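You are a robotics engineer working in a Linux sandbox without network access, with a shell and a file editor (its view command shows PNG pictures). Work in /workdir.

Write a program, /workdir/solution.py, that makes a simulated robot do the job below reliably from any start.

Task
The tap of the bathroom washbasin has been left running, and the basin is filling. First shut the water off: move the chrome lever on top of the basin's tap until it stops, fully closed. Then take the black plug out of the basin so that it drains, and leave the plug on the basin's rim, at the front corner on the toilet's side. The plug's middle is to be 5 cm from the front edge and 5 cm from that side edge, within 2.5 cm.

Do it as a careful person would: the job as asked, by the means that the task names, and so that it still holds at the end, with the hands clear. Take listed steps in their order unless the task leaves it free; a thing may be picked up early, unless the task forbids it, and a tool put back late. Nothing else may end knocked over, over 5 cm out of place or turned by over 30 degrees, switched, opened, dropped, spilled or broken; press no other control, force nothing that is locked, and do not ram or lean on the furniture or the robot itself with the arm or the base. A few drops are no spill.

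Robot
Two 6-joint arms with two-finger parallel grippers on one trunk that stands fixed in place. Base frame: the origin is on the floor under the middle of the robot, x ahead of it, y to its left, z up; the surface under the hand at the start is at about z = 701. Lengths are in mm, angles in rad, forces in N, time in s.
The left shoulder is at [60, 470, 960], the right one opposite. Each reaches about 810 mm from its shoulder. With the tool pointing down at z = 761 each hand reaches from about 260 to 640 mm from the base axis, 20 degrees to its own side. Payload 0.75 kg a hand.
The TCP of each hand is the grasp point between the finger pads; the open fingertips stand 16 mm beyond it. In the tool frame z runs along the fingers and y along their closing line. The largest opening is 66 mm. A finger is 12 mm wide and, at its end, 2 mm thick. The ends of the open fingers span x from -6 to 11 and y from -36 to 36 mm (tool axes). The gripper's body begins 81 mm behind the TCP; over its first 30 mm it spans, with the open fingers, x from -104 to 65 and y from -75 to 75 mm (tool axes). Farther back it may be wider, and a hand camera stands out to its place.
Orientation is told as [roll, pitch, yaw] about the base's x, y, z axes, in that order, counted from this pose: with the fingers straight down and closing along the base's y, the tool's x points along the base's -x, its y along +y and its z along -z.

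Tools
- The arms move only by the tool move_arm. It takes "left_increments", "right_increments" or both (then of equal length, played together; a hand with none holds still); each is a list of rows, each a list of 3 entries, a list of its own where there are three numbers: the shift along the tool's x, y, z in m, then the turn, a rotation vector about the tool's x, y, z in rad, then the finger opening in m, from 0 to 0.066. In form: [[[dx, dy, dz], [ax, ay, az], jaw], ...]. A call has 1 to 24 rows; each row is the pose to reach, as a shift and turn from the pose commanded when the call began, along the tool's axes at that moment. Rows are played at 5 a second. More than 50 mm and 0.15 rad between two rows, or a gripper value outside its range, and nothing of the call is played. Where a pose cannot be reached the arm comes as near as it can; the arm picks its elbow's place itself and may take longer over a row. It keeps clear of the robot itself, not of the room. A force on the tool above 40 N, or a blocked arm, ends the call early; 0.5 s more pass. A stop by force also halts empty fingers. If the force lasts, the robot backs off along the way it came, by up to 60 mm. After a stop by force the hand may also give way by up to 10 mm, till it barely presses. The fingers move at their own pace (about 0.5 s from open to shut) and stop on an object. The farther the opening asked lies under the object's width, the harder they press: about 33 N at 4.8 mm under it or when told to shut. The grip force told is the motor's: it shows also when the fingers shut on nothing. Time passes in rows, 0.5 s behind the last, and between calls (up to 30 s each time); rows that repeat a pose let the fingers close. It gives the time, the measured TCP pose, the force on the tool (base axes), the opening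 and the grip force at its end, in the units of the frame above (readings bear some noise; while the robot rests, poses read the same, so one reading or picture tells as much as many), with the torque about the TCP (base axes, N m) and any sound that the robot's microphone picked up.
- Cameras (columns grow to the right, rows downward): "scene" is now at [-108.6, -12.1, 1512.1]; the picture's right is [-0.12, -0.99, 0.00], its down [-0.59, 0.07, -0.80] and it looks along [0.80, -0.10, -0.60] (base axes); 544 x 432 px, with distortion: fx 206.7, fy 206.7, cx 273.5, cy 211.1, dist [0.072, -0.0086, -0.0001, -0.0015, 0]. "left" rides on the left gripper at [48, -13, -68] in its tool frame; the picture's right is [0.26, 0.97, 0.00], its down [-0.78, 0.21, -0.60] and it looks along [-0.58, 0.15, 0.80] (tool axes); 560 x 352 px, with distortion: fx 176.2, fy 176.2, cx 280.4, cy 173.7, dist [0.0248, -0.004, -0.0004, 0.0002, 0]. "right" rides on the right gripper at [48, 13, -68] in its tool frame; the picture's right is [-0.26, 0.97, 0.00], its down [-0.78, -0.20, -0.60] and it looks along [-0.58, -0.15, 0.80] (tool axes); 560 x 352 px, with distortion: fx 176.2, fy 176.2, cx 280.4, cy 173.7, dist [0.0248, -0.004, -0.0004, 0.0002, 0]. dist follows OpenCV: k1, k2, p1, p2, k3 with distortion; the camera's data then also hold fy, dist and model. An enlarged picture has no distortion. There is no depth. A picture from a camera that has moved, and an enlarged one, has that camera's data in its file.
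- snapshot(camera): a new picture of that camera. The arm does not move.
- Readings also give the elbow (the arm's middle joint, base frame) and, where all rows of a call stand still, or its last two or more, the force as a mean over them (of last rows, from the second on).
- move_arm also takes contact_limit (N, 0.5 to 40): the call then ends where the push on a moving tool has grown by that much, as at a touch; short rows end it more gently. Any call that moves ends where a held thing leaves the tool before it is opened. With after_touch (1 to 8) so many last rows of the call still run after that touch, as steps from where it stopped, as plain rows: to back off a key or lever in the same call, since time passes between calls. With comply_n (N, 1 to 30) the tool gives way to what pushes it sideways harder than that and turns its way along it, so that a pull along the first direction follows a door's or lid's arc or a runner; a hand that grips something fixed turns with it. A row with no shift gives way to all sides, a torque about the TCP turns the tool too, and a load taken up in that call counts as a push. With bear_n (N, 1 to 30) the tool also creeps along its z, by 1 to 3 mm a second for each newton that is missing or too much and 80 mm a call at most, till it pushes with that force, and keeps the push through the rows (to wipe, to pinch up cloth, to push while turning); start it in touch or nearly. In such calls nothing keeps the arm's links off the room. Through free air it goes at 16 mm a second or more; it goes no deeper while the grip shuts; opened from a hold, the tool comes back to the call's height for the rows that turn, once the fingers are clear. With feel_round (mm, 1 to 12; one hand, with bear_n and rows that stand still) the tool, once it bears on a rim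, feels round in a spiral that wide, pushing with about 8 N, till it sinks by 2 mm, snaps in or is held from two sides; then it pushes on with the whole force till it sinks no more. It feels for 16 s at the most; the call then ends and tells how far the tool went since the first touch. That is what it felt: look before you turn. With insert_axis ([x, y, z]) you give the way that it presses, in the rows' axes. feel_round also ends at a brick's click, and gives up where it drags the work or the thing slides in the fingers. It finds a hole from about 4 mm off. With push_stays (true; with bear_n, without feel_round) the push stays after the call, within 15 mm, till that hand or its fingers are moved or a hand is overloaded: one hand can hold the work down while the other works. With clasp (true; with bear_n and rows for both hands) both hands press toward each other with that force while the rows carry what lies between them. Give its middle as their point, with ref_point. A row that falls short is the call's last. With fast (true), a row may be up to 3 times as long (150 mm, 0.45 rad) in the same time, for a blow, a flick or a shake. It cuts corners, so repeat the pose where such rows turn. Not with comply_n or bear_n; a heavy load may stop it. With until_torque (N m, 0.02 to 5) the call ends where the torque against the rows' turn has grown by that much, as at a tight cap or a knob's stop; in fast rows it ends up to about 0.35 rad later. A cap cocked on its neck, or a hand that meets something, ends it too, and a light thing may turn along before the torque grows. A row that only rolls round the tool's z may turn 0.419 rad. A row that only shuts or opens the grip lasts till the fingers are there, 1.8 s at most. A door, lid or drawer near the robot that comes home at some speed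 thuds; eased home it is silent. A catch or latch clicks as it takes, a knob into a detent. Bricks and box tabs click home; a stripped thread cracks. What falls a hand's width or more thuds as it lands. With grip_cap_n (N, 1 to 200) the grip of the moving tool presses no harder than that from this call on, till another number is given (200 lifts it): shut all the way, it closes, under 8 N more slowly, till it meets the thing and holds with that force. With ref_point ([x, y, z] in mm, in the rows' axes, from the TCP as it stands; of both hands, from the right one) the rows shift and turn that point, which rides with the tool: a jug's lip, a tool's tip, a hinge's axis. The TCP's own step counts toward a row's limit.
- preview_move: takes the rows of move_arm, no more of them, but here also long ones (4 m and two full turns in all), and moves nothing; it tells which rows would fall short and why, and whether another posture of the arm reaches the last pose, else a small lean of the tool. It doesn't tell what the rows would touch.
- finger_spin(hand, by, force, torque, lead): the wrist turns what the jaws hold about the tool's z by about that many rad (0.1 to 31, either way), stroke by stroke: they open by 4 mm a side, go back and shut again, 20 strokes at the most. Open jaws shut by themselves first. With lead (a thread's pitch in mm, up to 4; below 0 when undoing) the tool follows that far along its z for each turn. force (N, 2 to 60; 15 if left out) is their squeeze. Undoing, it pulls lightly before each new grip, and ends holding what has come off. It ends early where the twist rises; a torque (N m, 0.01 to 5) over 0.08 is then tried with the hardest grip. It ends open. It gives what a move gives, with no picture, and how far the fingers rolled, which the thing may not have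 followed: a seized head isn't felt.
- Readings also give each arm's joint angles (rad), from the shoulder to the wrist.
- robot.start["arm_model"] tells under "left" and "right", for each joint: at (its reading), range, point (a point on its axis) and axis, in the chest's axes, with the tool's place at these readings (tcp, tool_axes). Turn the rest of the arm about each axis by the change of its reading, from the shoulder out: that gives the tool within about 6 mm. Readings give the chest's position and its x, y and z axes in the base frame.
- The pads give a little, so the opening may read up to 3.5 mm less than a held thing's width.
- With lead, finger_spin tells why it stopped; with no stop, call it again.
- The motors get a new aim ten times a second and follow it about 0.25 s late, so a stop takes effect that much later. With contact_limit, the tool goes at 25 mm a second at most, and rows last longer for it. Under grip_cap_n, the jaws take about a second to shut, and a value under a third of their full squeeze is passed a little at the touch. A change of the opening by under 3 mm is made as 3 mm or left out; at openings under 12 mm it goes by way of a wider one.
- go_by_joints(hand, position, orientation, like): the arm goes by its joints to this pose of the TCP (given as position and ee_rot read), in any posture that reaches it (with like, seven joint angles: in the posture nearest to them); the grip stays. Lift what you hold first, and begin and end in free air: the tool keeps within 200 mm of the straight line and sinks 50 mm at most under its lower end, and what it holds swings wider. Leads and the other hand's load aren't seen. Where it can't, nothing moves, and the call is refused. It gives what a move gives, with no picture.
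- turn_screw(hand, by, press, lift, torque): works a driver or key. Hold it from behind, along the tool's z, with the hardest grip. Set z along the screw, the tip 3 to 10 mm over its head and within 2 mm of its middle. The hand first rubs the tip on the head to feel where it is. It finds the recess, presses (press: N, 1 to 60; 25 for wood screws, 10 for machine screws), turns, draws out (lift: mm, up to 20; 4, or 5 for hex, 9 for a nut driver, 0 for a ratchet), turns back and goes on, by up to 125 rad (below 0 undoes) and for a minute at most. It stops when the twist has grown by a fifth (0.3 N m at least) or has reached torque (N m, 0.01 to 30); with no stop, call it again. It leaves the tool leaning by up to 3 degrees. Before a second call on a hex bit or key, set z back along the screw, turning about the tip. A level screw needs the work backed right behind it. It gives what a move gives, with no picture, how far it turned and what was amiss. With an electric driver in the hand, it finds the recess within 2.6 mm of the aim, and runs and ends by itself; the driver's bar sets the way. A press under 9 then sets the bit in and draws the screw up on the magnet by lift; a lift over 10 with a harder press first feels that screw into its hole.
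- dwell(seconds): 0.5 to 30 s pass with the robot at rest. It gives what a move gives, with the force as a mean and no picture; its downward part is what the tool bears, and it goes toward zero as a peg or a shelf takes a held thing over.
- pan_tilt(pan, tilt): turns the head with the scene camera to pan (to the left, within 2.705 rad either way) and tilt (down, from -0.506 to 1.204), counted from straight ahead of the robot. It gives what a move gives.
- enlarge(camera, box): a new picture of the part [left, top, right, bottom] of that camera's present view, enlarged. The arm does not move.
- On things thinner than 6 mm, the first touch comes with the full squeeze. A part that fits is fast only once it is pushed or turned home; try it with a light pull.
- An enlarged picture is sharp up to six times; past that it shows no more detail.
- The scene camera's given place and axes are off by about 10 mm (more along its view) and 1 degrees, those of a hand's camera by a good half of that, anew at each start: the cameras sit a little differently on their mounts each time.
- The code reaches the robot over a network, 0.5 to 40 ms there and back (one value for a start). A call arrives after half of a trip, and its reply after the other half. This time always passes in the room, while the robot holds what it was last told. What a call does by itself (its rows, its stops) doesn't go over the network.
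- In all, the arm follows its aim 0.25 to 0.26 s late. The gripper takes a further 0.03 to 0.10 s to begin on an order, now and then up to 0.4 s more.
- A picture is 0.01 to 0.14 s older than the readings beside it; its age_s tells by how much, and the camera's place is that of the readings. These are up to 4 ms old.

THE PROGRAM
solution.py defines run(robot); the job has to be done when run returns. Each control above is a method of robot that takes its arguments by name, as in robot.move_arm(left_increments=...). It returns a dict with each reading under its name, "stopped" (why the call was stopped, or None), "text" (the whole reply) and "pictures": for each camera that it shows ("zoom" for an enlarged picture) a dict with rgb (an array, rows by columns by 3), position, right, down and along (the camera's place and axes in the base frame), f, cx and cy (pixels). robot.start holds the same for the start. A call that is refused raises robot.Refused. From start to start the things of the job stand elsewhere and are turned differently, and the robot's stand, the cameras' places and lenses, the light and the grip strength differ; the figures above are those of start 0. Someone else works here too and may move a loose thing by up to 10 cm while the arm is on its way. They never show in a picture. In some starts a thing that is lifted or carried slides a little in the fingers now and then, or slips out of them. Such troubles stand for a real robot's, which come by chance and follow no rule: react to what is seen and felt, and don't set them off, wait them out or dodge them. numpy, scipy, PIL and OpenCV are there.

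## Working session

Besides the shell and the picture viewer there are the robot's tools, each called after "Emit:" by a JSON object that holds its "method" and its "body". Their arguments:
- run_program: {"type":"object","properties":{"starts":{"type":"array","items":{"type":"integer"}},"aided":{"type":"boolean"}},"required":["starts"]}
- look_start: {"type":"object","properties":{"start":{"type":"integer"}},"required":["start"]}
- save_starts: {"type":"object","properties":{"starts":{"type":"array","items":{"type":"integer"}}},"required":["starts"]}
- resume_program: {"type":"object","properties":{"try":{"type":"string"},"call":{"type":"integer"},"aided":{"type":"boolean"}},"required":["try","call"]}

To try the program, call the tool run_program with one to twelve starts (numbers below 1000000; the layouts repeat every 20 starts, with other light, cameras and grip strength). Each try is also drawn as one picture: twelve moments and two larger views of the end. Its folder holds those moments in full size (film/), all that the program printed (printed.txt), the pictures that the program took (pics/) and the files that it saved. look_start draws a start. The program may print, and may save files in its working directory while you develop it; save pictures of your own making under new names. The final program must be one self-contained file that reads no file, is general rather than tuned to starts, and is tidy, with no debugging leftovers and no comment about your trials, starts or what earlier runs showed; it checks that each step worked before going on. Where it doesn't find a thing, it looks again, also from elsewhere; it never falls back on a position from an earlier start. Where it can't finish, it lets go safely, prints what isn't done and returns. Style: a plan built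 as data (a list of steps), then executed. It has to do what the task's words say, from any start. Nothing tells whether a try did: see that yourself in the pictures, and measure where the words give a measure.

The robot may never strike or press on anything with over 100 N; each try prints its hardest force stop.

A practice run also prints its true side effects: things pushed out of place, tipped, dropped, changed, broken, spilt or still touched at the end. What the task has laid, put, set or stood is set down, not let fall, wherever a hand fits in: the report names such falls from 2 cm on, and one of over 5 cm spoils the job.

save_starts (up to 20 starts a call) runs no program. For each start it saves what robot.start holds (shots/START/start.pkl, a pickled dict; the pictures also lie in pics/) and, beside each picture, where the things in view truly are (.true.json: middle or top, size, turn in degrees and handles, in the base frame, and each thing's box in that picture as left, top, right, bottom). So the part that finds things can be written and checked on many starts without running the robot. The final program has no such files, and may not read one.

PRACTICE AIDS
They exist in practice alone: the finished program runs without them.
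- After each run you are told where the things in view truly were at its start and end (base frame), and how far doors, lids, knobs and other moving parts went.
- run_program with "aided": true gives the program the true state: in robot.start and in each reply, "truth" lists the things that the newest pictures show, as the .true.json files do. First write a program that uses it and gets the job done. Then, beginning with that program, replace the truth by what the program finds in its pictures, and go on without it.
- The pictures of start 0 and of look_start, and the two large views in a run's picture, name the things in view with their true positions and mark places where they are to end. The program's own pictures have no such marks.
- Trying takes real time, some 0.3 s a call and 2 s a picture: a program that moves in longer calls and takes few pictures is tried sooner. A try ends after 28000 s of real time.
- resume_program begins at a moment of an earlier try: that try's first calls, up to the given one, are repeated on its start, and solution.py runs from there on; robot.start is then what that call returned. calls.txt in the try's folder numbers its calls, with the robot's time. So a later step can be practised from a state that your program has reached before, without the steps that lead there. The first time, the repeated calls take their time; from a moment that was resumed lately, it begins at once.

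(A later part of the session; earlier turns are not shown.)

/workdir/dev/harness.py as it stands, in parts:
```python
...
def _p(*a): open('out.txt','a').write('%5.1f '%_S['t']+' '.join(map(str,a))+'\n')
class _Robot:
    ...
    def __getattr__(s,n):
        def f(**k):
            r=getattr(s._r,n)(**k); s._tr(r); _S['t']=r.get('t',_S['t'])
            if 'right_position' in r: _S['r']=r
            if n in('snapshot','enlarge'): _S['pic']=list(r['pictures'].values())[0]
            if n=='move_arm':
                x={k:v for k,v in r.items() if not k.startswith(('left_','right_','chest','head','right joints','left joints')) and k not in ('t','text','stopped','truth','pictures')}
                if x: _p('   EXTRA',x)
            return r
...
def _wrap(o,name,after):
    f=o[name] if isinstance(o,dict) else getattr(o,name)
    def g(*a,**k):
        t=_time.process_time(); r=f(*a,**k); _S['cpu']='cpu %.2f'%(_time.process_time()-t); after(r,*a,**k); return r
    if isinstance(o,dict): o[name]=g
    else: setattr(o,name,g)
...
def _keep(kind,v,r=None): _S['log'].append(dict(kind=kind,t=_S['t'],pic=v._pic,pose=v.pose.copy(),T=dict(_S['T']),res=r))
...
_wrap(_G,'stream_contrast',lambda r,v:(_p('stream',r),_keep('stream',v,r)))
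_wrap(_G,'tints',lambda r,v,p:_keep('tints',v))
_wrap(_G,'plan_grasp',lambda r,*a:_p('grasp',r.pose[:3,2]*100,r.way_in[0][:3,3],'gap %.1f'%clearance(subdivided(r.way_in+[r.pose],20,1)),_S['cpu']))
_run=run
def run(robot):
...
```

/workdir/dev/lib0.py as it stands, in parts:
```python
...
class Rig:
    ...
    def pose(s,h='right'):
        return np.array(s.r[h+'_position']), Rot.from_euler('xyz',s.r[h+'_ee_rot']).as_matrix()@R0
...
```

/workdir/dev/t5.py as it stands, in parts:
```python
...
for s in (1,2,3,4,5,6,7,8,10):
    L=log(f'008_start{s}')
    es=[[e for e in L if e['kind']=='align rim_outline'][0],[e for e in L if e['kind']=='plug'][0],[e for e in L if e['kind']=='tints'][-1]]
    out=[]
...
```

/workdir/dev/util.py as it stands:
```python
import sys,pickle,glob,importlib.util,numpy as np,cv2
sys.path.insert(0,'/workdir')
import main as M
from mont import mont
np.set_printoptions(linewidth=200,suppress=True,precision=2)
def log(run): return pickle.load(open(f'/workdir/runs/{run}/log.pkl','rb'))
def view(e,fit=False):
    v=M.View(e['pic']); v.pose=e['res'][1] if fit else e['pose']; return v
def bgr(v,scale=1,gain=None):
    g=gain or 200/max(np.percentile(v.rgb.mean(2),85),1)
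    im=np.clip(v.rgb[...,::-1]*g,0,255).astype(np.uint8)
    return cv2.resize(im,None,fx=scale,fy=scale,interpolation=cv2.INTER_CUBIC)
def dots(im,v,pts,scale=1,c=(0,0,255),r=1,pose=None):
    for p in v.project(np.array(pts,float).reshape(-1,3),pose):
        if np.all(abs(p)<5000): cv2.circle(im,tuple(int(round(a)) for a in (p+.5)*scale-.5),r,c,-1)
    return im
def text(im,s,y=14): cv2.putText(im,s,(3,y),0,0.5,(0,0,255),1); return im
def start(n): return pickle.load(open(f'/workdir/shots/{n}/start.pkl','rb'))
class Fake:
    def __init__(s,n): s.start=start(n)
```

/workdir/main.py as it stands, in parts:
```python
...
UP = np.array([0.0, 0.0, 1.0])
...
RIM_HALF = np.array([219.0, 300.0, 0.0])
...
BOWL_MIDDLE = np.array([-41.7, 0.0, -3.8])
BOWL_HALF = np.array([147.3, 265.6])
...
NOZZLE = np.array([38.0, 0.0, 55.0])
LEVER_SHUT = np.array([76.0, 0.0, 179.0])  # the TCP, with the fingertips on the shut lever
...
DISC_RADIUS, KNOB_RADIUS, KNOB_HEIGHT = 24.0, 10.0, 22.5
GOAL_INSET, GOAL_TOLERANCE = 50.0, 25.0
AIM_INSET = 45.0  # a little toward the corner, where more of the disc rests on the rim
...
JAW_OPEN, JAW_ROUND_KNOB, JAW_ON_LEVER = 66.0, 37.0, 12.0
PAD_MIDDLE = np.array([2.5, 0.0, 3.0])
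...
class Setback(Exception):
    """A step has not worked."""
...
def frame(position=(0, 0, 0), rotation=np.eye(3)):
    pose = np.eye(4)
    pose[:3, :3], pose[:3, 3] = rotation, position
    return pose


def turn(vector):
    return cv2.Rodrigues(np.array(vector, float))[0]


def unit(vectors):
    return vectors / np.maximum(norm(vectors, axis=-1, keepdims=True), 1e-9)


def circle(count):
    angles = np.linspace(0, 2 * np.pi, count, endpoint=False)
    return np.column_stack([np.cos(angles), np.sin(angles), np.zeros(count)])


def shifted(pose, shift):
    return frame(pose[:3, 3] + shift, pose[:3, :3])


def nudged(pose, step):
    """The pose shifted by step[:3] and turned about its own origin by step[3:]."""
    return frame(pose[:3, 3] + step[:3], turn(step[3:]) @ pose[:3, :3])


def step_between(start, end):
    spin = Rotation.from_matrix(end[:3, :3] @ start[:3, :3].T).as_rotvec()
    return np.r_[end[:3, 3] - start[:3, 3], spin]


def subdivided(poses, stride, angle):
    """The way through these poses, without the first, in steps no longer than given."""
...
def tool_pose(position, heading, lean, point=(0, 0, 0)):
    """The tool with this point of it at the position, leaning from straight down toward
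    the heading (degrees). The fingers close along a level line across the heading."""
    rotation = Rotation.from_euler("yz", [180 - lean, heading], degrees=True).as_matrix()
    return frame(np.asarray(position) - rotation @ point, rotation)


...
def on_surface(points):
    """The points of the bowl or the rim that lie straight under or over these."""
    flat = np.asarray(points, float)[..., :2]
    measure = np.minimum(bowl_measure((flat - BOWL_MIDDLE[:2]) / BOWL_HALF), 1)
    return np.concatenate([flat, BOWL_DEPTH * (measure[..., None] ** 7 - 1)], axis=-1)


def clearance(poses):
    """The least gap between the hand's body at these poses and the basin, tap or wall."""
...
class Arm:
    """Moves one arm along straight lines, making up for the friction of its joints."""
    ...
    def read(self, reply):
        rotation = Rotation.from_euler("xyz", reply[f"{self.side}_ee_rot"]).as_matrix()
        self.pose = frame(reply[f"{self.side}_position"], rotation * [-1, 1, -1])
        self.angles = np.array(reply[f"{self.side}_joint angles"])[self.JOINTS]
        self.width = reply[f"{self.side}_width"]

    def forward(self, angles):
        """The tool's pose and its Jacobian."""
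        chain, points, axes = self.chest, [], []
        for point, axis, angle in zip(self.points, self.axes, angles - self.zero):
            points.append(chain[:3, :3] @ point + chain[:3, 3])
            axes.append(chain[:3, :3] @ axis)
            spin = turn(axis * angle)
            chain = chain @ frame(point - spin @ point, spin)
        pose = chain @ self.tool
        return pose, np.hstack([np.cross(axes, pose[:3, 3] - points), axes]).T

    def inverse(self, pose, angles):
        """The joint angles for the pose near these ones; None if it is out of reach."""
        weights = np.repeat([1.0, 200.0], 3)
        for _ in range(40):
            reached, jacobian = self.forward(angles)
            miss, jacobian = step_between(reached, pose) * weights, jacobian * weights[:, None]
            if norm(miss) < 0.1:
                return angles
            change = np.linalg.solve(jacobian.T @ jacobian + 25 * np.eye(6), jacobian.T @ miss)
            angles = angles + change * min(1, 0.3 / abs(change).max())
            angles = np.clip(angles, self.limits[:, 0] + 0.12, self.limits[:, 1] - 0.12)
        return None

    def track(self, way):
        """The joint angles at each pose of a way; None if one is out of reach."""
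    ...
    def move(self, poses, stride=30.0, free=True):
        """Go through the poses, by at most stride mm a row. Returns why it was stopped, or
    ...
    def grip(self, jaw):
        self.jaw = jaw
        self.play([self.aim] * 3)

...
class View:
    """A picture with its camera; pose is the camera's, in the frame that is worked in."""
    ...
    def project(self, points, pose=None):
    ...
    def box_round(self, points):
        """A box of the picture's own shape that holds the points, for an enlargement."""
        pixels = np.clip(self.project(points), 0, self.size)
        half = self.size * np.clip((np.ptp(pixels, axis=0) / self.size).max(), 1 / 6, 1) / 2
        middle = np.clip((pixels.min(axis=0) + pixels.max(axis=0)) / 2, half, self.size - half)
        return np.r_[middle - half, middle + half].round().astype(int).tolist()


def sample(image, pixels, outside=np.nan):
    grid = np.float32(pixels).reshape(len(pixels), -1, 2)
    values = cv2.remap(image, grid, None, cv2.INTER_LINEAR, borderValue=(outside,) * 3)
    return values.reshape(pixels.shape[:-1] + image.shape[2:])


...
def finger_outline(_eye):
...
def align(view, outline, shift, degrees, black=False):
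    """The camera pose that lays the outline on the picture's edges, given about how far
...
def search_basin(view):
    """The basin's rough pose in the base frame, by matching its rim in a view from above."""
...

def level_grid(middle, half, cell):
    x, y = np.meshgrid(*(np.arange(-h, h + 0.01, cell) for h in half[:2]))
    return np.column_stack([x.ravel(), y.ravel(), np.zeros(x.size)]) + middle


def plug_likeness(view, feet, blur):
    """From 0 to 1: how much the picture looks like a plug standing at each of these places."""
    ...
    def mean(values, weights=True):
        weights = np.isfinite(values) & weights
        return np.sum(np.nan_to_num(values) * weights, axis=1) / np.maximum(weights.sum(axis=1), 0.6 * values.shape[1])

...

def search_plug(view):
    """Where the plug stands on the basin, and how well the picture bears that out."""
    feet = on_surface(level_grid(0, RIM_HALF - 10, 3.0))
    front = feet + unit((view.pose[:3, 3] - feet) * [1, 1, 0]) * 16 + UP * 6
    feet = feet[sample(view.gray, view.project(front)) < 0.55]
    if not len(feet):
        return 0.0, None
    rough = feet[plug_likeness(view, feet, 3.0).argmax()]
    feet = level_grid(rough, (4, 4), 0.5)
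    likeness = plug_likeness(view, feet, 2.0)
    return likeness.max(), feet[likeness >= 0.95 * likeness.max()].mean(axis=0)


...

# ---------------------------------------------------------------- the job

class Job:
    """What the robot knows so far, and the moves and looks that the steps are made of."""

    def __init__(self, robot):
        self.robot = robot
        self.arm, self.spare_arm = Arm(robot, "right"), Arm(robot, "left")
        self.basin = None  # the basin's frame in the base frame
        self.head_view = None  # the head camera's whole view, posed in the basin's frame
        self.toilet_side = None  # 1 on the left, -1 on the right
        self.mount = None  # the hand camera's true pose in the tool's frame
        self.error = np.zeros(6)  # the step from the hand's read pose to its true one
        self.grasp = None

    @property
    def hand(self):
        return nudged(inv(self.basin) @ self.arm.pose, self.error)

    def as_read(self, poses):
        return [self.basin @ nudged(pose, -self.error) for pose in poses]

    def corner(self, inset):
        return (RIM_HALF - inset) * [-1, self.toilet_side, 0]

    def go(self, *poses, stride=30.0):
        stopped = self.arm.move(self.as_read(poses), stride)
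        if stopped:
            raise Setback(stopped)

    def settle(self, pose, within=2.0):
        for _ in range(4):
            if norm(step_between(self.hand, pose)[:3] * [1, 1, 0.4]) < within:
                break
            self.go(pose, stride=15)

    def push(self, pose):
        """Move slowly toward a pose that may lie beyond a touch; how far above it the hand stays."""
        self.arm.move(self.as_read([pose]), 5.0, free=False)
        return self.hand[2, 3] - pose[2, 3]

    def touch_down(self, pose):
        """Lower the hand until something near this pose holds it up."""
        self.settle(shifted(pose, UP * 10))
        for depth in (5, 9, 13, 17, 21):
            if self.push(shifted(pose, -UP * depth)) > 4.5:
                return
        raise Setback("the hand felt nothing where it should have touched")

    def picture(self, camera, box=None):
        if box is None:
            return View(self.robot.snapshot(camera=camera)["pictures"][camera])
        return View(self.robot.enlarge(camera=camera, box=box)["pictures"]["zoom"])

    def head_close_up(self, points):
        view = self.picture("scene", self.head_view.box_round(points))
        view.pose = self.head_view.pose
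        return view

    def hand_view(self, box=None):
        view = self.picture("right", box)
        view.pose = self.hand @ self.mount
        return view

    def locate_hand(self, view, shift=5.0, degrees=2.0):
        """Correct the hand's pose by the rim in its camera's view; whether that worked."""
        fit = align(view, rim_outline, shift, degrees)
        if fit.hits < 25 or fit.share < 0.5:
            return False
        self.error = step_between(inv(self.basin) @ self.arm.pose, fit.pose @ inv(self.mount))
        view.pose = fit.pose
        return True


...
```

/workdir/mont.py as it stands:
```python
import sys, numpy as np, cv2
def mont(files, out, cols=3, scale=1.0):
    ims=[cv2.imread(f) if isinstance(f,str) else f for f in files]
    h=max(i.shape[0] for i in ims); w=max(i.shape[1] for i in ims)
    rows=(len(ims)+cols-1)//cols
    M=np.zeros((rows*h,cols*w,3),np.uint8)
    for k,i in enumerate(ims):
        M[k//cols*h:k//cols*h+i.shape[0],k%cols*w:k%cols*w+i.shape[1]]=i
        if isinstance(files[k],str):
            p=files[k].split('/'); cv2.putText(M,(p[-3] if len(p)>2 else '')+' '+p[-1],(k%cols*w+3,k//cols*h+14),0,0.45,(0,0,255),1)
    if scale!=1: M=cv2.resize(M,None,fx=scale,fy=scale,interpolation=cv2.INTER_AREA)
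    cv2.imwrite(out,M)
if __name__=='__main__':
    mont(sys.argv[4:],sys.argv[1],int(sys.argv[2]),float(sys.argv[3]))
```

View /workdir/pics/a.png

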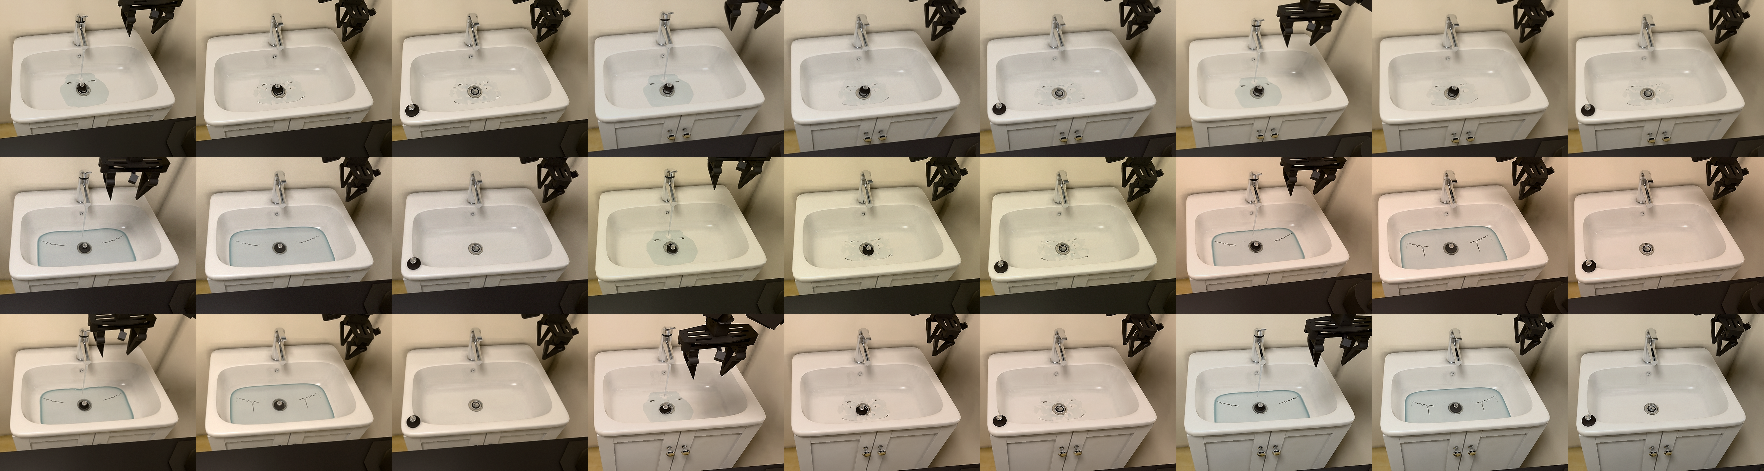

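View /workdir/pics/b.png

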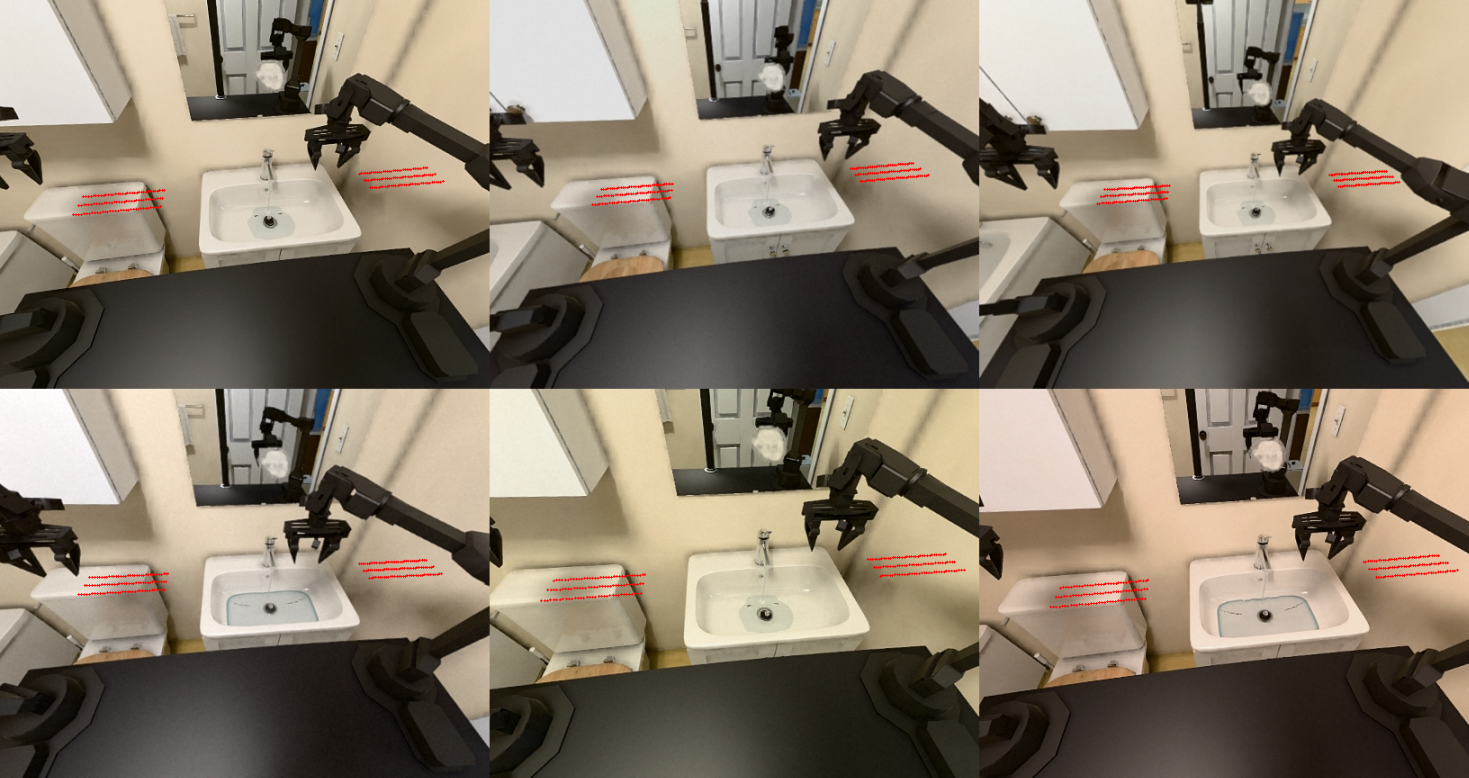

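```bash
cd /workdir && cp main.py dev/main_v1.py && python3 - <<'E'
s=open('main.py').read()
def rep(a,b):
    global s
    assert s.count(a)==1,(s.count(a),a)
    s=s.replace(a,b)
# joint limits: keep off them, but allow the posture the arm is in
rep("""        weights = np.repeat([1.0, 200.0], 3)
""","""        weights = np.repeat([1.0, 200.0], 3)
        lowest = np.minimum(self.limits[:, 0] + 0.12, self.angles - 0.03)
        highest = np.maximum(self.limits[:, 1] - 0.12, self.angles + 0.03)
""")
rep("""            angles = angles + change * min(1, 0.3 / abs(change).max())
            angles = np.clip(angles, self.limits[:, 0] + 0.12, self.limits[:, 1] - 0.12)
""","""            angles = np.clip(angles + change * min(1, 0.3 / abs(change).max()), lowest, highest)
""")
rep("""    def forward(self, angles):""","""    @property
    def holding(self):
        return self.jaw == 0 and self.width > 3

    def forward(self, angles):""")
rep("""def level_grid(middle""",'''def search_mount(view):
    """The hand camera's rough pose in the tool's frame, by where the black fingertips show."""
    points, _, light = finger_outline(None)
    shifts = np.array(list(product(np.arange(-22.0, 23, 2), repeat=3)))[:, None]
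    inside, outside = (sample(view.gray, view.project(points - shifts + gap * light), 0).clip(0, 0.5)
                       for gap in (-2, 2))
    return shifted(view.pose, shifts[(outside - inside).mean(axis=1).argmax(), 0])


def level_grid(middle''')
a=s.index("def search_plug(view):"); b=s.index("# ---------------------------------------------------------------- the job")
s=s[:a]+'''def search_plug(view, middle=0, half=RIM_HALF - 10):
    """How well the picture bears out a plug on this part of the basin, and where it stands."""
    feet = on_surface(level_grid(middle, half, 3.0))
    front = view.project(feet + unit((view.pose[:3, 3] - feet) * [1, 1, 0]) * 16 + UP * 6)
    feet = feet[(sample(view.gray, front) < 0.55) & (sample(view.robot_mask(), front, 1) == 0)]
    if not len(feet):
        return 0.0, None
    rough = feet[plug_likeness(view, feet, 3.0).argmax()]
    feet = level_grid(rough, (4, 4), 0.5)
    likeness = plug_likeness(view, feet, 2.0)
    return likeness.max(), feet[likeness >= 0.95 * likeness.max()].mean(axis=0)


def stream_contrast(view):
    """How much darker a line straight down from the nozzle is than the bowl behind it;
    None if that line is hidden."""
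    sideways = unit(np.cross(NOZZLE - view.pose[:3, 3], UP))
    strip = NOZZLE - np.arange(35, 125)[:, None, None] * UP + np.arange(-16, 17)[:, None] * sideways
    shades = sample(view.gray, view.project(strip), 0)
    if np.mean(shades < 0.25) > 0.15:
        return None
    groove = (shades[:, :-10] + shades[:, 10:]) / 2 - shades[:, 5:-5]
    return np.median(groove, axis=0).max()


def blueness(view, points):
    """How much bluer than the basin's porcelain these points look; NaN where they are hidden."""
    colours = cv2.blur(view.rgb, (5, 5)) + 1
    blue = np.log(colours[..., 2] / colours[..., 0])
    blue[(view.gray < 0.4) | (colours.max(axis=2) > 252)] = np.nan
    porcelain = on_surface(level_grid(0, RIM_HALF - 12, 6))
    porcelain = sample(blue, view.project(porcelain[porcelain[:, 2] > -40]))
    return sample(blue, view.project(points)) - np.nanmedian(porcelain)


'''+s[b:]
a=s.index("class Job:")
s=s[:a]+'''class Job:
    """What the robot knows so far, and the moves and looks that the steps are made of."""

    def __init__(self, robot):
        self.robot = robot
        self.arm, self.spare_arm = Arm(robot, "right"), Arm(robot, "left")
        self.basin = None  # the basin's frame in the base frame
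        self.head_view = None  # the head camera's whole view, posed in the basin's frame
        self.toilet_side = None  # 1 on the left, -1 on the right
        self.mount = None  # the hand camera's true pose in the tool's frame
        self.error = np.zeros(6)  # the step from the hand's read pose to its true one
        self.way_out = []  # the poses by which the hand gets back into free air

    @property
    def hand(self):
        return nudged(inv(self.basin) @ self.arm.pose, self.error)

    def as_read(self, poses):
        return [self.basin @ nudged(pose, -self.error) for pose in poses]

    def corner(self, inset):
        return (RIM_HALF - inset) * [-1, self.toilet_side, 0]

    def go(self, *poses, stride=30.0):
        stopped = self.arm.move(self.as_read(poses), stride)
        if stopped:
            raise Setback(stopped)

    def settle(self, pose, within):
        for _ in range(3):
            if norm(step_between(self.hand, pose)[:3] * [1, 1, 0.4]) < within:
                break
            self.go(pose, stride=15)

    def push(self, pose):
        """Move slowly toward a pose that may lie beyond a touch; how far above it the hand stays."""
        self.arm.move(self.as_read([pose]), 5.0, free=False)
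        return self.hand[2, 3] - pose[2, 3]

    def touch_down(self, pose):
        """Lower the hand until something near this pose holds it up."""
        self.settle(shifted(pose, UP * 10), 2.5)
        for depth in (5, 9, 13, 17, 21):
            if self.push(shifted(pose, -UP * depth)) > 4.5:
                return
        raise Setback("the hand felt nothing where it should have touched")

    def rest_of_way_out(self):
        return [pose for pose in self.way_out if pose[2, 3] > self.hand[2, 3] + 6]

    def picture(self, camera, box=None):
        if box is None:
            return View(self.robot.snapshot(camera=camera)["pictures"][camera])
        return View(self.robot.enlarge(camera=camera, box=box)["pictures"]["zoom"])

    def head_close_up(self, points):
        view = self.picture("scene", self.head_view.box_round(points))
        view.pose = self.head_view.pose
        return view

    def hand_view(self):
        view = self.picture("right")
        view.pose = self.hand @ self.mount
        return view

    def locate_hand(self, view, shift=5.0, degrees=2.0):
        """Correct the hand's pose by the rim in its camera's view; whether that worked."""
        fit = align(view, rim_outline, shift, degrees)
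        if fit.hits < 25 or fit.share < 0.5:
            return False
        self.error = step_between(inv(self.basin) @ self.arm.pose, fit.pose @ inv(self.mount))
        view.pose = fit.pose
        return True


WHOLE_BASIN = level_grid(0, RIM_HALF + 31, 50)
LOOKOUT = tool_pose([-80, -160, 230], 80, 5)


def clear_spare_arm(job, _attempt):
    arm = job.spare_arm
    if arm.shoulder[1] - arm.pose[1, 3] > 130:
        arm.move([tool_pose(arm.shoulder + [210, -80, 180], 0, 0)], 40)
    if arm.shoulder[1] - arm.pose[1, 3] > 130:
        raise Setback("the left arm is still in the way")


def find_basin(job, attempt):
    if attempt:
        job.arm.move([tool_pose(job.arm.shoulder + [230, 60, 190], 0, 0)])
    job.robot.pan_tilt(pan=(-0.1, 0.15, -0.4, -0.7)[attempt], tilt=0.8)
    whole = job.picture("scene")
    camera = whole.pose
    whole.pose = inv(search_basin(whole)) @ camera
    job.head_view = whole
    fit = align(job.head_close_up(WHOLE_BASIN), rim_outline, 12, 1.2)
    if fit.hits < 110 or fit.share < 0.5:
        raise Setback("the basin's rim is not to be seen")
    whole.pose = fit.pose
    tilted = camera @ inv(fit.pose)
    level = turn(UP * np.arctan2(tilted[1, 0], tilted[0, 0]))
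    job.basin = frame(camera[:3, 3] - level @ fit.pose[:3, 3], level)


def find_toilet(job, _attempt):
    """The toilet is on the side where a porcelain cistern stands along the wall."""
    porcelain = {side: np.mean(blueness(job.head_view, level_grid([120, side * 720, -60], (70, 280), 10))
                               > -0.07) for side in (1, -1)}
    job.toilet_side = max(porcelain, key=porcelain.get)
    if porcelain[job.toilet_side] < 2 * porcelain[-job.toilet_side] + 0.08:
        raise Setback("no cistern is to be seen beside the basin")


def calibrate_hand(job, attempt):
    place, heading = (((-150, -30, 290), 15), ((-130, -90, 260), 50), ((-170, 20, 320), 0))[attempt]
    job.go(tool_pose(place, heading, 0))
    view = job.picture("right")
    view.pose = inv(job.arm.pose) @ view.pose
    view.pose = search_mount(view)
    fit = align(view, finger_outline, 2, 0.1, black=True)
    if fit.share < 0.7:
        raise Setback("the hand's camera does not make out the fingertips")
    job.mount = fit.pose
    view.pose = job.hand @ job.mount
    if not job.locate_hand(view, 14, 3.5):
        raise Setback("the hand's camera does not make out the rim")


def press_lever(job, attempt):
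    """Press the lever down with the fingertips, harder and harder, till it gives no more."""
    job.go(tool_pose([-50, 0, 265], 5, 15))
    job.locate_hand(job.hand_view())
    spot = LEVER_SHUT + ((0, 0, 0), (0, 0, 0), (8, 12, 0), (8, -12, 0))[attempt]
    shut = tool_pose(spot, 0, 45)
    above = shifted(shut, UP * 65)
    job.arm.jaw = JAW_ON_LEVER
    job.go(above)
    job.way_out = [shifted(shut, UP * 35), shifted(above, [-60, -20, 0])]
    job.settle(shifted(shut, UP * 45), 3)
    for depth in (8, 20, 32, 44, 56):
        before = job.hand[2, 3] - spot[2]
        height = job.push(shifted(shut, -UP * depth)) - depth
        blocked = before - height < 2
        if blocked and height < 9 and not attempt or height < -14:
            break
    withdraw(job)
    if not blocked or not -14 < height < 14:
        raise Setback("the fingers did not feel the lever's stop")


def check_water_off(job):
    contrast = stream_contrast(job.head_close_up(NOZZLE + circle(4) * 120))
    if contrast is None:
        raise Setback("the tap's nozzle is hidden")
    if contrast > 0.022:
        raise Setback("the water is still running")


def look_for_plug(job):
    """Where the plug stands, seen by the head or else by the hand from several places."""
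    likeness, foot = search_plug(job.head_close_up(WHOLE_BASIN))
    for lookout in (LOOKOUT, tool_pose([-90, -40, 160], 85, 0), tool_pose([-150, 0, 290], 15, 0)):
        if likeness > 0.4:
            return foot
        job.go(lookout)
        view = job.hand_view()
        job.locate_hand(view)
        likeness, foot = search_plug(view)
    if likeness <= 0.4:
        raise Setback("the plug is not to be seen")
    return foot


def plan_approach(job, foot, leans=(20, 30)):
    """The way down to a hold on the knob of a plug at this place that keeps the hand best
    off the basin: poses in free air, beside the plug, over it and at the knob."""
    options = []
    for heading, lean, sidestep in product(range(0, 166, 15), leans, (0, 30, 60, 100)):
        hold = tool_pose(foot + UP * KNOB_HEIGHT, heading, lean, PAD_MIDDLE)
        over = shifted(hold, UP * 42)
        beside = shifted(over, [-sidestep, 0, 15])
        way = [shifted(beside, UP * max(70 - beside[2, 3], 15)), beside, over, hold]
        gap = clearance(subdivided(way, 20, 1))
        if gap > 0:
            options.append((abs(heading - 75) / 15 + lean / 5 + sidestep / 30 - min(gap, 22), way))
    for _, way in sorted(options, key=lambda option: option[0]):
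        if job.arm.track(job.as_read(way + [shifted(way[-1], -UP * 25)])):
            return way
    raise Setback("the hand has no room there")


def take_plug(job, _attempt):
    if job.arm.holding:
        return
    withdraw(job)
    foot = look_for_plug(job)
    entry, beside, over, hold = plan_approach(job, foot)
    job.go(shifted(entry, UP * 60), entry)
    job.locate_hand(job.hand_view())
    job.way_out = [over, beside, entry]
    job.go(beside, over, stride=22)
    likeness, seen = search_plug(job.hand_view(), foot, (24, 24))
    if likeness < 0.35 or norm((seen - foot)[:2]) > 16:
        raise Setback("the plug is no longer where it was")
    over, hold = (shifted(pose, (seen - foot) * [1, 1, 0]) for pose in (over, hold))
    job.way_out[0] = over
    job.arm.jaw = JAW_ROUND_KNOB
    job.settle(shifted(hold, UP * 28), 4)
    job.touch_down(hold)
    job.push(shifted(job.hand, UP * 2))
    job.arm.grip(0)
    if not -6 < job.arm.width - 2 * KNOB_RADIUS < 4:
        job.arm.grip(max(JAW_ROUND_KNOB, min(job.arm.width + 15, JAW_OPEN)))
        raise Setback("the fingers did not close on the plug's knob")
    job.go(over, stride=10)


def check_plug_held(job):
    if not job.arm.holding:
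        raise Setback("the plug has slipped from the fingers")


def put_down(job, foot):
    """Carry the plug to this place, over the bowl for as long as can be, and let it go
    once it stands there."""
    lean = np.degrees(np.arccos(-job.hand[2, 2]))
    entry, beside, over, hold = plan_approach(job, foot, [lean])
    near = shifted(hold, UP * 22)
    if foot[2] < 0:
        job.go(*job.rest_of_way_out(), entry, beside, over, near, stride=22)
    else:
        over_bowl = shifted(near, unit(BOWL_MIDDLE - foot) * [130, 90, 0] + UP * 6)
        job.go(*job.rest_of_way_out(), over_bowl, near, stride=22)
        job.locate_hand(job.hand_view())
    job.way_out = [over, beside, entry]
    check_plug_held(job)
    job.touch_down(hold)
    check_plug_held(job)
    job.push(job.hand)
    job.arm.grip(JAW_ROUND_KNOB)


def set_plug_on_corner(job, _attempt):
    put_down(job, job.corner(AIM_INSET))
    withdraw(job)


def withdraw(job):
    """Take the empty hand back out by the way that it came, to where it hides nothing."""
    if job.rest_of_way_out():
        job.go(*job.rest_of_way_out(), stride=18)
    job.way_out = []
    job.arm.jaw = JAW_OPEN
    if norm(step_between(job.hand, LOOKOUT)[:3]) > 30:
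        job.go(LOOKOUT)


def check_plug_placed(job):
    miss = norm(look_for_plug(job) - job.corner(GOAL_INSET))
    if miss > GOAL_TOLERANCE - 8:
        raise Setback(f"the plug stands {miss:.0f} mm from its place")


def wait(job, _attempt):
    job.robot.dwell(seconds=2)


def check_drained(job):
    floor = on_surface(level_grid(BOWL_MIDDLE, BOWL_HALF * 0.45, 5))
    if np.mean(blueness(job.head_close_up(WHOLE_BASIN), floor) > 0.05) > 0.2:
        raise Setback("water still stands in the basin")


# A step that fails is tried again, or the plan goes back to the step that it names.
Step = namedtuple("Step", "name action check tries back_to", defaults=(None, 3, None))

PLAN = [
    Step("move the left arm out of the way", clear_spare_arm),
    Step("find the washbasin", find_basin, tries=4),
    Step("find the toilet's side", find_toilet, tries=4, back_to="find the washbasin"),
    Step("calibrate the hand's camera", calibrate_hand),
    Step("shut the water off", press_lever, check_water_off, tries=4),
    Step("take the plug out", take_plug, check_plug_held, tries=12),
    Step("leave the plug on the rim's corner", set_plug_on_corner, check_plug_placed, tries=12,
         back_to="take the plug out"),
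    Step("let the basin drain", wait, check_drained, tries=15),
    Step("see that the plug stays in its place", wait, check_plug_placed, tries=12,
         back_to="take the plug out"),
]


def let_go_safely(job):
    """Stand a plug that is still held beside the drain, and take the hand clear."""
    if job.arm.holding:
        put_down(job, on_surface(BOWL_MIDDLE + [0, 80, 0]))
    if job.mount is not None:
        withdraw(job)


def run(robot):
    job, attempts, names = Job(robot), Counter(), [step.name for step in PLAN]
    index = 0
    while index < len(PLAN) and attempts[index] < PLAN[index].tries:
        step = PLAN[index]
        attempts[index] += 1
        try:
            step.action(job, attempts[index] - 1)
            if step.check:
                step.check(job)
            index += 1
        except (Setback, robot.Refused) as setback:
            print(f"Could not {step.name}: {setback}.")
            index = names.index(step.back_to or step.name)
    try:
        let_go_safely(job)
    except (Setback, robot.Refused) as setback:
        print(f"Could not take the hand clear: {setback}.")
    if index < len(PLAN):
        print(f"Not done: {'; '.join(names[index:])}.")
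    else:
        print("Done: the water is off, the basin has drained and the plug is on the rim.")
'''
open('main.py','w').write(s)
h=open('dev/harness.py').read()
h=h.replace("_wrap(_G,'tints',lambda r,v,p:_keep('tints',v))","_wrap(_G,'blueness',lambda r,v,p:(_p('blue',np.nanpercentile(r,[10,50,90])*100,'>-.07: %.2f  >.05: %.2f'%(np.mean(r>-.07),np.mean(r>.05))),_keep('tints',v)))")
a=h.index("_wrap(_G,'plan_grasp'"); b=h.index("_run=run")
h=h[:a]+"_wrap(_G,'plan_approach',lambda r,*a,**k:_p('grasp',r[-1][:3,2]*100,r[0][:3,3],'gap %.1f'%clearance(subdivided(r,20,1)),_S['cpu']))\n"+h[b:]
h=h.replace("                if x: _p('   EXTRA',x)","                if x or r['stopped']: _p('   EXTRA',x,r['stopped'])")
h=h.replace("_run=run","_print=print\ndef print(*a): _print(*a); _p('PRINT',*a)\n_run=run")
open('dev/harness.py','w').write(h)
E
cat > dev/t6.py <<'E'
from util import *
import time
floor=M.on_surface(M.level_grid(M.BOWL_MIDDLE,M.BOWL_HALF*0.45,5))
for s in (1,2,3,4,5,6,7,8,10):
    L=log(f'008_start{s}')
    es=[[e for e in L if e['kind']=='align rim_outline'][0],[e for e in L if e['kind']=='plug'][0],[e for e in L if e['kind']=='tints'][-1]]
    out=[]
    for k,e in enumerate(es):
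        c=M.blueness(view(e,k==0),floor); out.append('%s %.2f'%(np.nanpercentile(c,[50,80])*100,np.mean(c>0.05)))
    S=[e for e in L if e['kind']=='stream']
    print(s,*out,'stream %.3f %.3f'%(M.stream_contrast(view(S[0])),M.stream_contrast(view(S[2]))))
for n in range(20):
    r=Fake(n); job=M.Job(r)
    v=M.View(r.start['pictures']['right']); v.pose=p0=M.inv(job.arm.pose)@v.pose
    t=time.time(); v.pose=M.search_mount(v); t=time.time()-t; f=M.align(v,M.finger_outline,2,0.1,black=True)
    w=M.View(r.start['pictures']['scene']); w.pose=M.inv(M.search_basin(w))@w.pose; w.pose=M.align(w,M.rim_outline,12,1.2).pose
    por=[np.mean(M.blueness(w,M.level_grid([120,side*720,-60],(70,280),10))>-0.07) for side in (1,-1)]
    a=job.spare_arm; ok=a.track(M.subdivided([a.pose,M.tool_pose(a.shoulder+[210,-80,180],0,0)],40,.11)) is not None
    print(n,(v.pose-p0)[:3,3],(f.pose-p0)[:3,3],'%.2f %.2fs'%(f.share,t),np.array(por),ok)
E
python3 dev/t6.py
```

```text
1 [5.04 5.67] 0.48 [1.89 3.04] 0.00 [1.82 2.87] 0.01 stream 0.069 0.004
2 [5.55 6.43] 0.55 [1.79 2.86] 0.00 [1.63 2.45] 0.00 stream 0.079 0.004
3 [4.38 5.41] 0.35 [1.63 2.72] 0.00 [1.56 2.45] 0.00 stream 0.056 0.007
4 [6.97 7.44] 0.85 [6.87 7.48] 0.85 [1.6  1.92] 0.00 stream 0.067 0.006
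5 [5.37 5.96] 0.55 [1.68 2.77] 0.00 [1.65 2.63] 0.01 stream 0.065 0.004
6 [7.95 8.44] 0.88 [7.18 7.74] 0.87 [1.63 2.  ] 0.00 stream 0.082 0.003
7 [6.95 7.47] 0.88 [6.92 7.45] 0.88 [1.74 2.09] 0.00 stream 0.071 0.003
8 [3.24 4.88] 0.17 [1.44 2.34] 0.00 [1.37 2.21] 0.00 stream 0.054 0.001
10 [5.6  6.37] 0.67 [5.77 6.44] 0.71 [0.78 1.31] 0.00 stream 0.053 0.007
0 [-4.  0.  6.] [-3.85 -0.22  5.24] 0.93 0.14s [0.71 0.  ] True
1 [ 2.  6. -2.] [ 2.35  5.66 -4.49] 0.95 0.09s [0.6 0. ] True
2 [ 4. -4. -4.] [ 3.27 -3.41 -4.03] 0.96 0.09s [0.47 0.  ] True
3 [ 4.  4. -6.] [ 4.52  4.49 -8.27] 0.90 0.08s [0.67 0.  ] True
4 [ 0. -8.  2.] [-0.48 -7.86  1.91] 0.98 0.09s [0.33 0.  ] True
5 [-4. -2. -4.] [-4.19 -0.73 -5.08] 0.86 0.12s [0.61 0.  ] True
6 [-6. -6.  0.] [-6.72 -6.51  1.23] 0.97 0.09s [0.24 0.  ] True
7 [0. 2. 0.] [ 0.62  3.34 -2.  ] 0.82 0.09s [0.64 0.  ] True
8 [2. 0. 0.] [ 2.05 -0.09 -2.17] 0.99 0.08s [0.33 0.  ] True
9 [ 6. -2. -6.] [ 6.03 -1.13 -8.59] 0.97 0.09s [0.28 0.  ] True
10 [ 0. -2. -6.] [-0.92 -2.23 -5.06] 0.97 0.12s [0.32 0.  ] True
11 [ 4. -4.  6.] [ 4.14 -2.73  4.63] 0.97 0.09s [0.26 0.  ] True
12 [-8.  2. 14.] [-7.64  2.25 13.48] 0.65 0.08s [0.45 0.  ] True
13 [-6.  0.  8.] [-6.65  0.99  8.31] 0.86 0.08s [0.4 0. ] True
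14 [ 2. -4.  0.] [ 2.19 -3.97 -1.46] 0.98 0.09s [0.2 0. ] True
15 [8. 0. 4.] [ 8.85 -0.5   1.72] 0.90 0.13s [0.34 0.  ] True
16 [-2.  0.  2.] [-2.39 -0.53  1.89] 0.98 0.08s [0.73 0.  ] True
17 [-4. -2. 12.] [-3.01 -1.97  8.71] 0.83 0.09s [0.41 0.  ] True
18 [-2. -4.  0.] [-0.91 -3.95 -3.46] 0.90 0.08s [0.31 0.  ] True
19 [-2.  4.  6.] [-1.92  5.3   5.25] 0.68 0.08s [0.23 0.  ] True
```

```bash
cd /workdir && cat > dev/t7.py <<'E'
from util import *
R=[];ims=[]
for n in range(20):
    r=Fake(n); job=M.Job(r)
    v=M.View(r.start['pictures']['right']); v.pose=p0=M.inv(job.arm.pose)@v.pose
    v.pose=M.search_mount(v); f=M.align(v,M.finger_outline,2,0.1,black=True); g=M.align(v,M.finger_outline,2.5,0.7,black=True)
    st=M.step_between(p0,g.pose); rot=np.degrees(st[3:]@p0[:3,:3]); R.append(np.r_[st[:3]@p0[:3,:3],rot])
    print(n,R[-1],'%.2f -> %.2f'%(f.share,g.share))
    if n in(12,19):
        im=bgr(v,3); p=M.finger_outline(0)[0]; dots(im,v,p,3,(255,0,0),1,f.pose); dots(im,v,p,3,(0,0,255),1,g.pose); ims.append(im[280:680,450:1250])
print(np.mean(R,0),np.std(R,0)); mont(ims,'/workdir/pics/a.png',2,1)
E
python3 dev/t7.py
```

```text
0 [0.59 0.02 6.38 0.05 0.09 0.46] 0.93 -> 0.99
1 [ 4.77 -0.35 -5.95 -0.04  0.07  0.23] 0.95 -> 0.96
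2 [-4.53  0.62 -4.65 -0.01  0.22 -0.32] 0.96 -> 0.99
3 [  3.02   0.65 -10.35  -0.02   0.12   0.51] 0.90 -> 0.98
4 [-7.51  0.77  3.02 -0.01 -0.01  0.28] 0.98 -> 1.00
5 [ 0.08  6.47 -1.86 -0.07  0.13  0.73] 0.86 -> 0.99
6 [-4.63  5.67  5.86 -0.05  0.02  0.27] 0.97 -> 0.99
7 [ 2.8   0.57 -3.03  0.12  0.23  0.66] 0.82 -> 0.97
8 [-0.75 -0.38 -2.96 -0.08  0.07 -0.03] 0.99 -> 0.99
9 [ -2.86   0.75 -10.23   0.01   0.15   0.25] 0.97 -> 0.99
10 [-2.22  4.17 -3.17  0.01  0.14  0.19] 0.97 -> 0.98
11 [-4.08 -5.12  1.75  0.2   0.23  0.17] 0.97 -> 0.98
12 [ 4.14 -1.78 14.28  0.04  0.15  1.03] 0.65 -> 0.97
13 [ 2.2   0.11 10.11  0.01  0.26  0.65] 0.86 -> 0.99
14 [-4.5   0.08 -1.84  0.07  0.06  0.22] 0.98 -> 0.99
15 [-2.66 -7.38 -3.84  0.17 -0.01  0.51] 0.90 -> 0.97
16 [-0.1   0.81  2.92 -0.02  0.1   0.19] 0.98 -> 0.99
17 [-1.18 -2.14  8.74  0.05  0.08  0.6 ] 0.83 -> 0.99
18 [-3.67  3.81 -1.81  0.09  0.03  0.53] 0.90 -> 0.98
19 [ 5.43 -1.61  3.78  0.18  0.24  1.08] 0.68 -> 0.98
[-0.78  0.29  0.36  0.03  0.12  0.41] [3.54 3.15 6.37 0.08 0.08 0.33]
```

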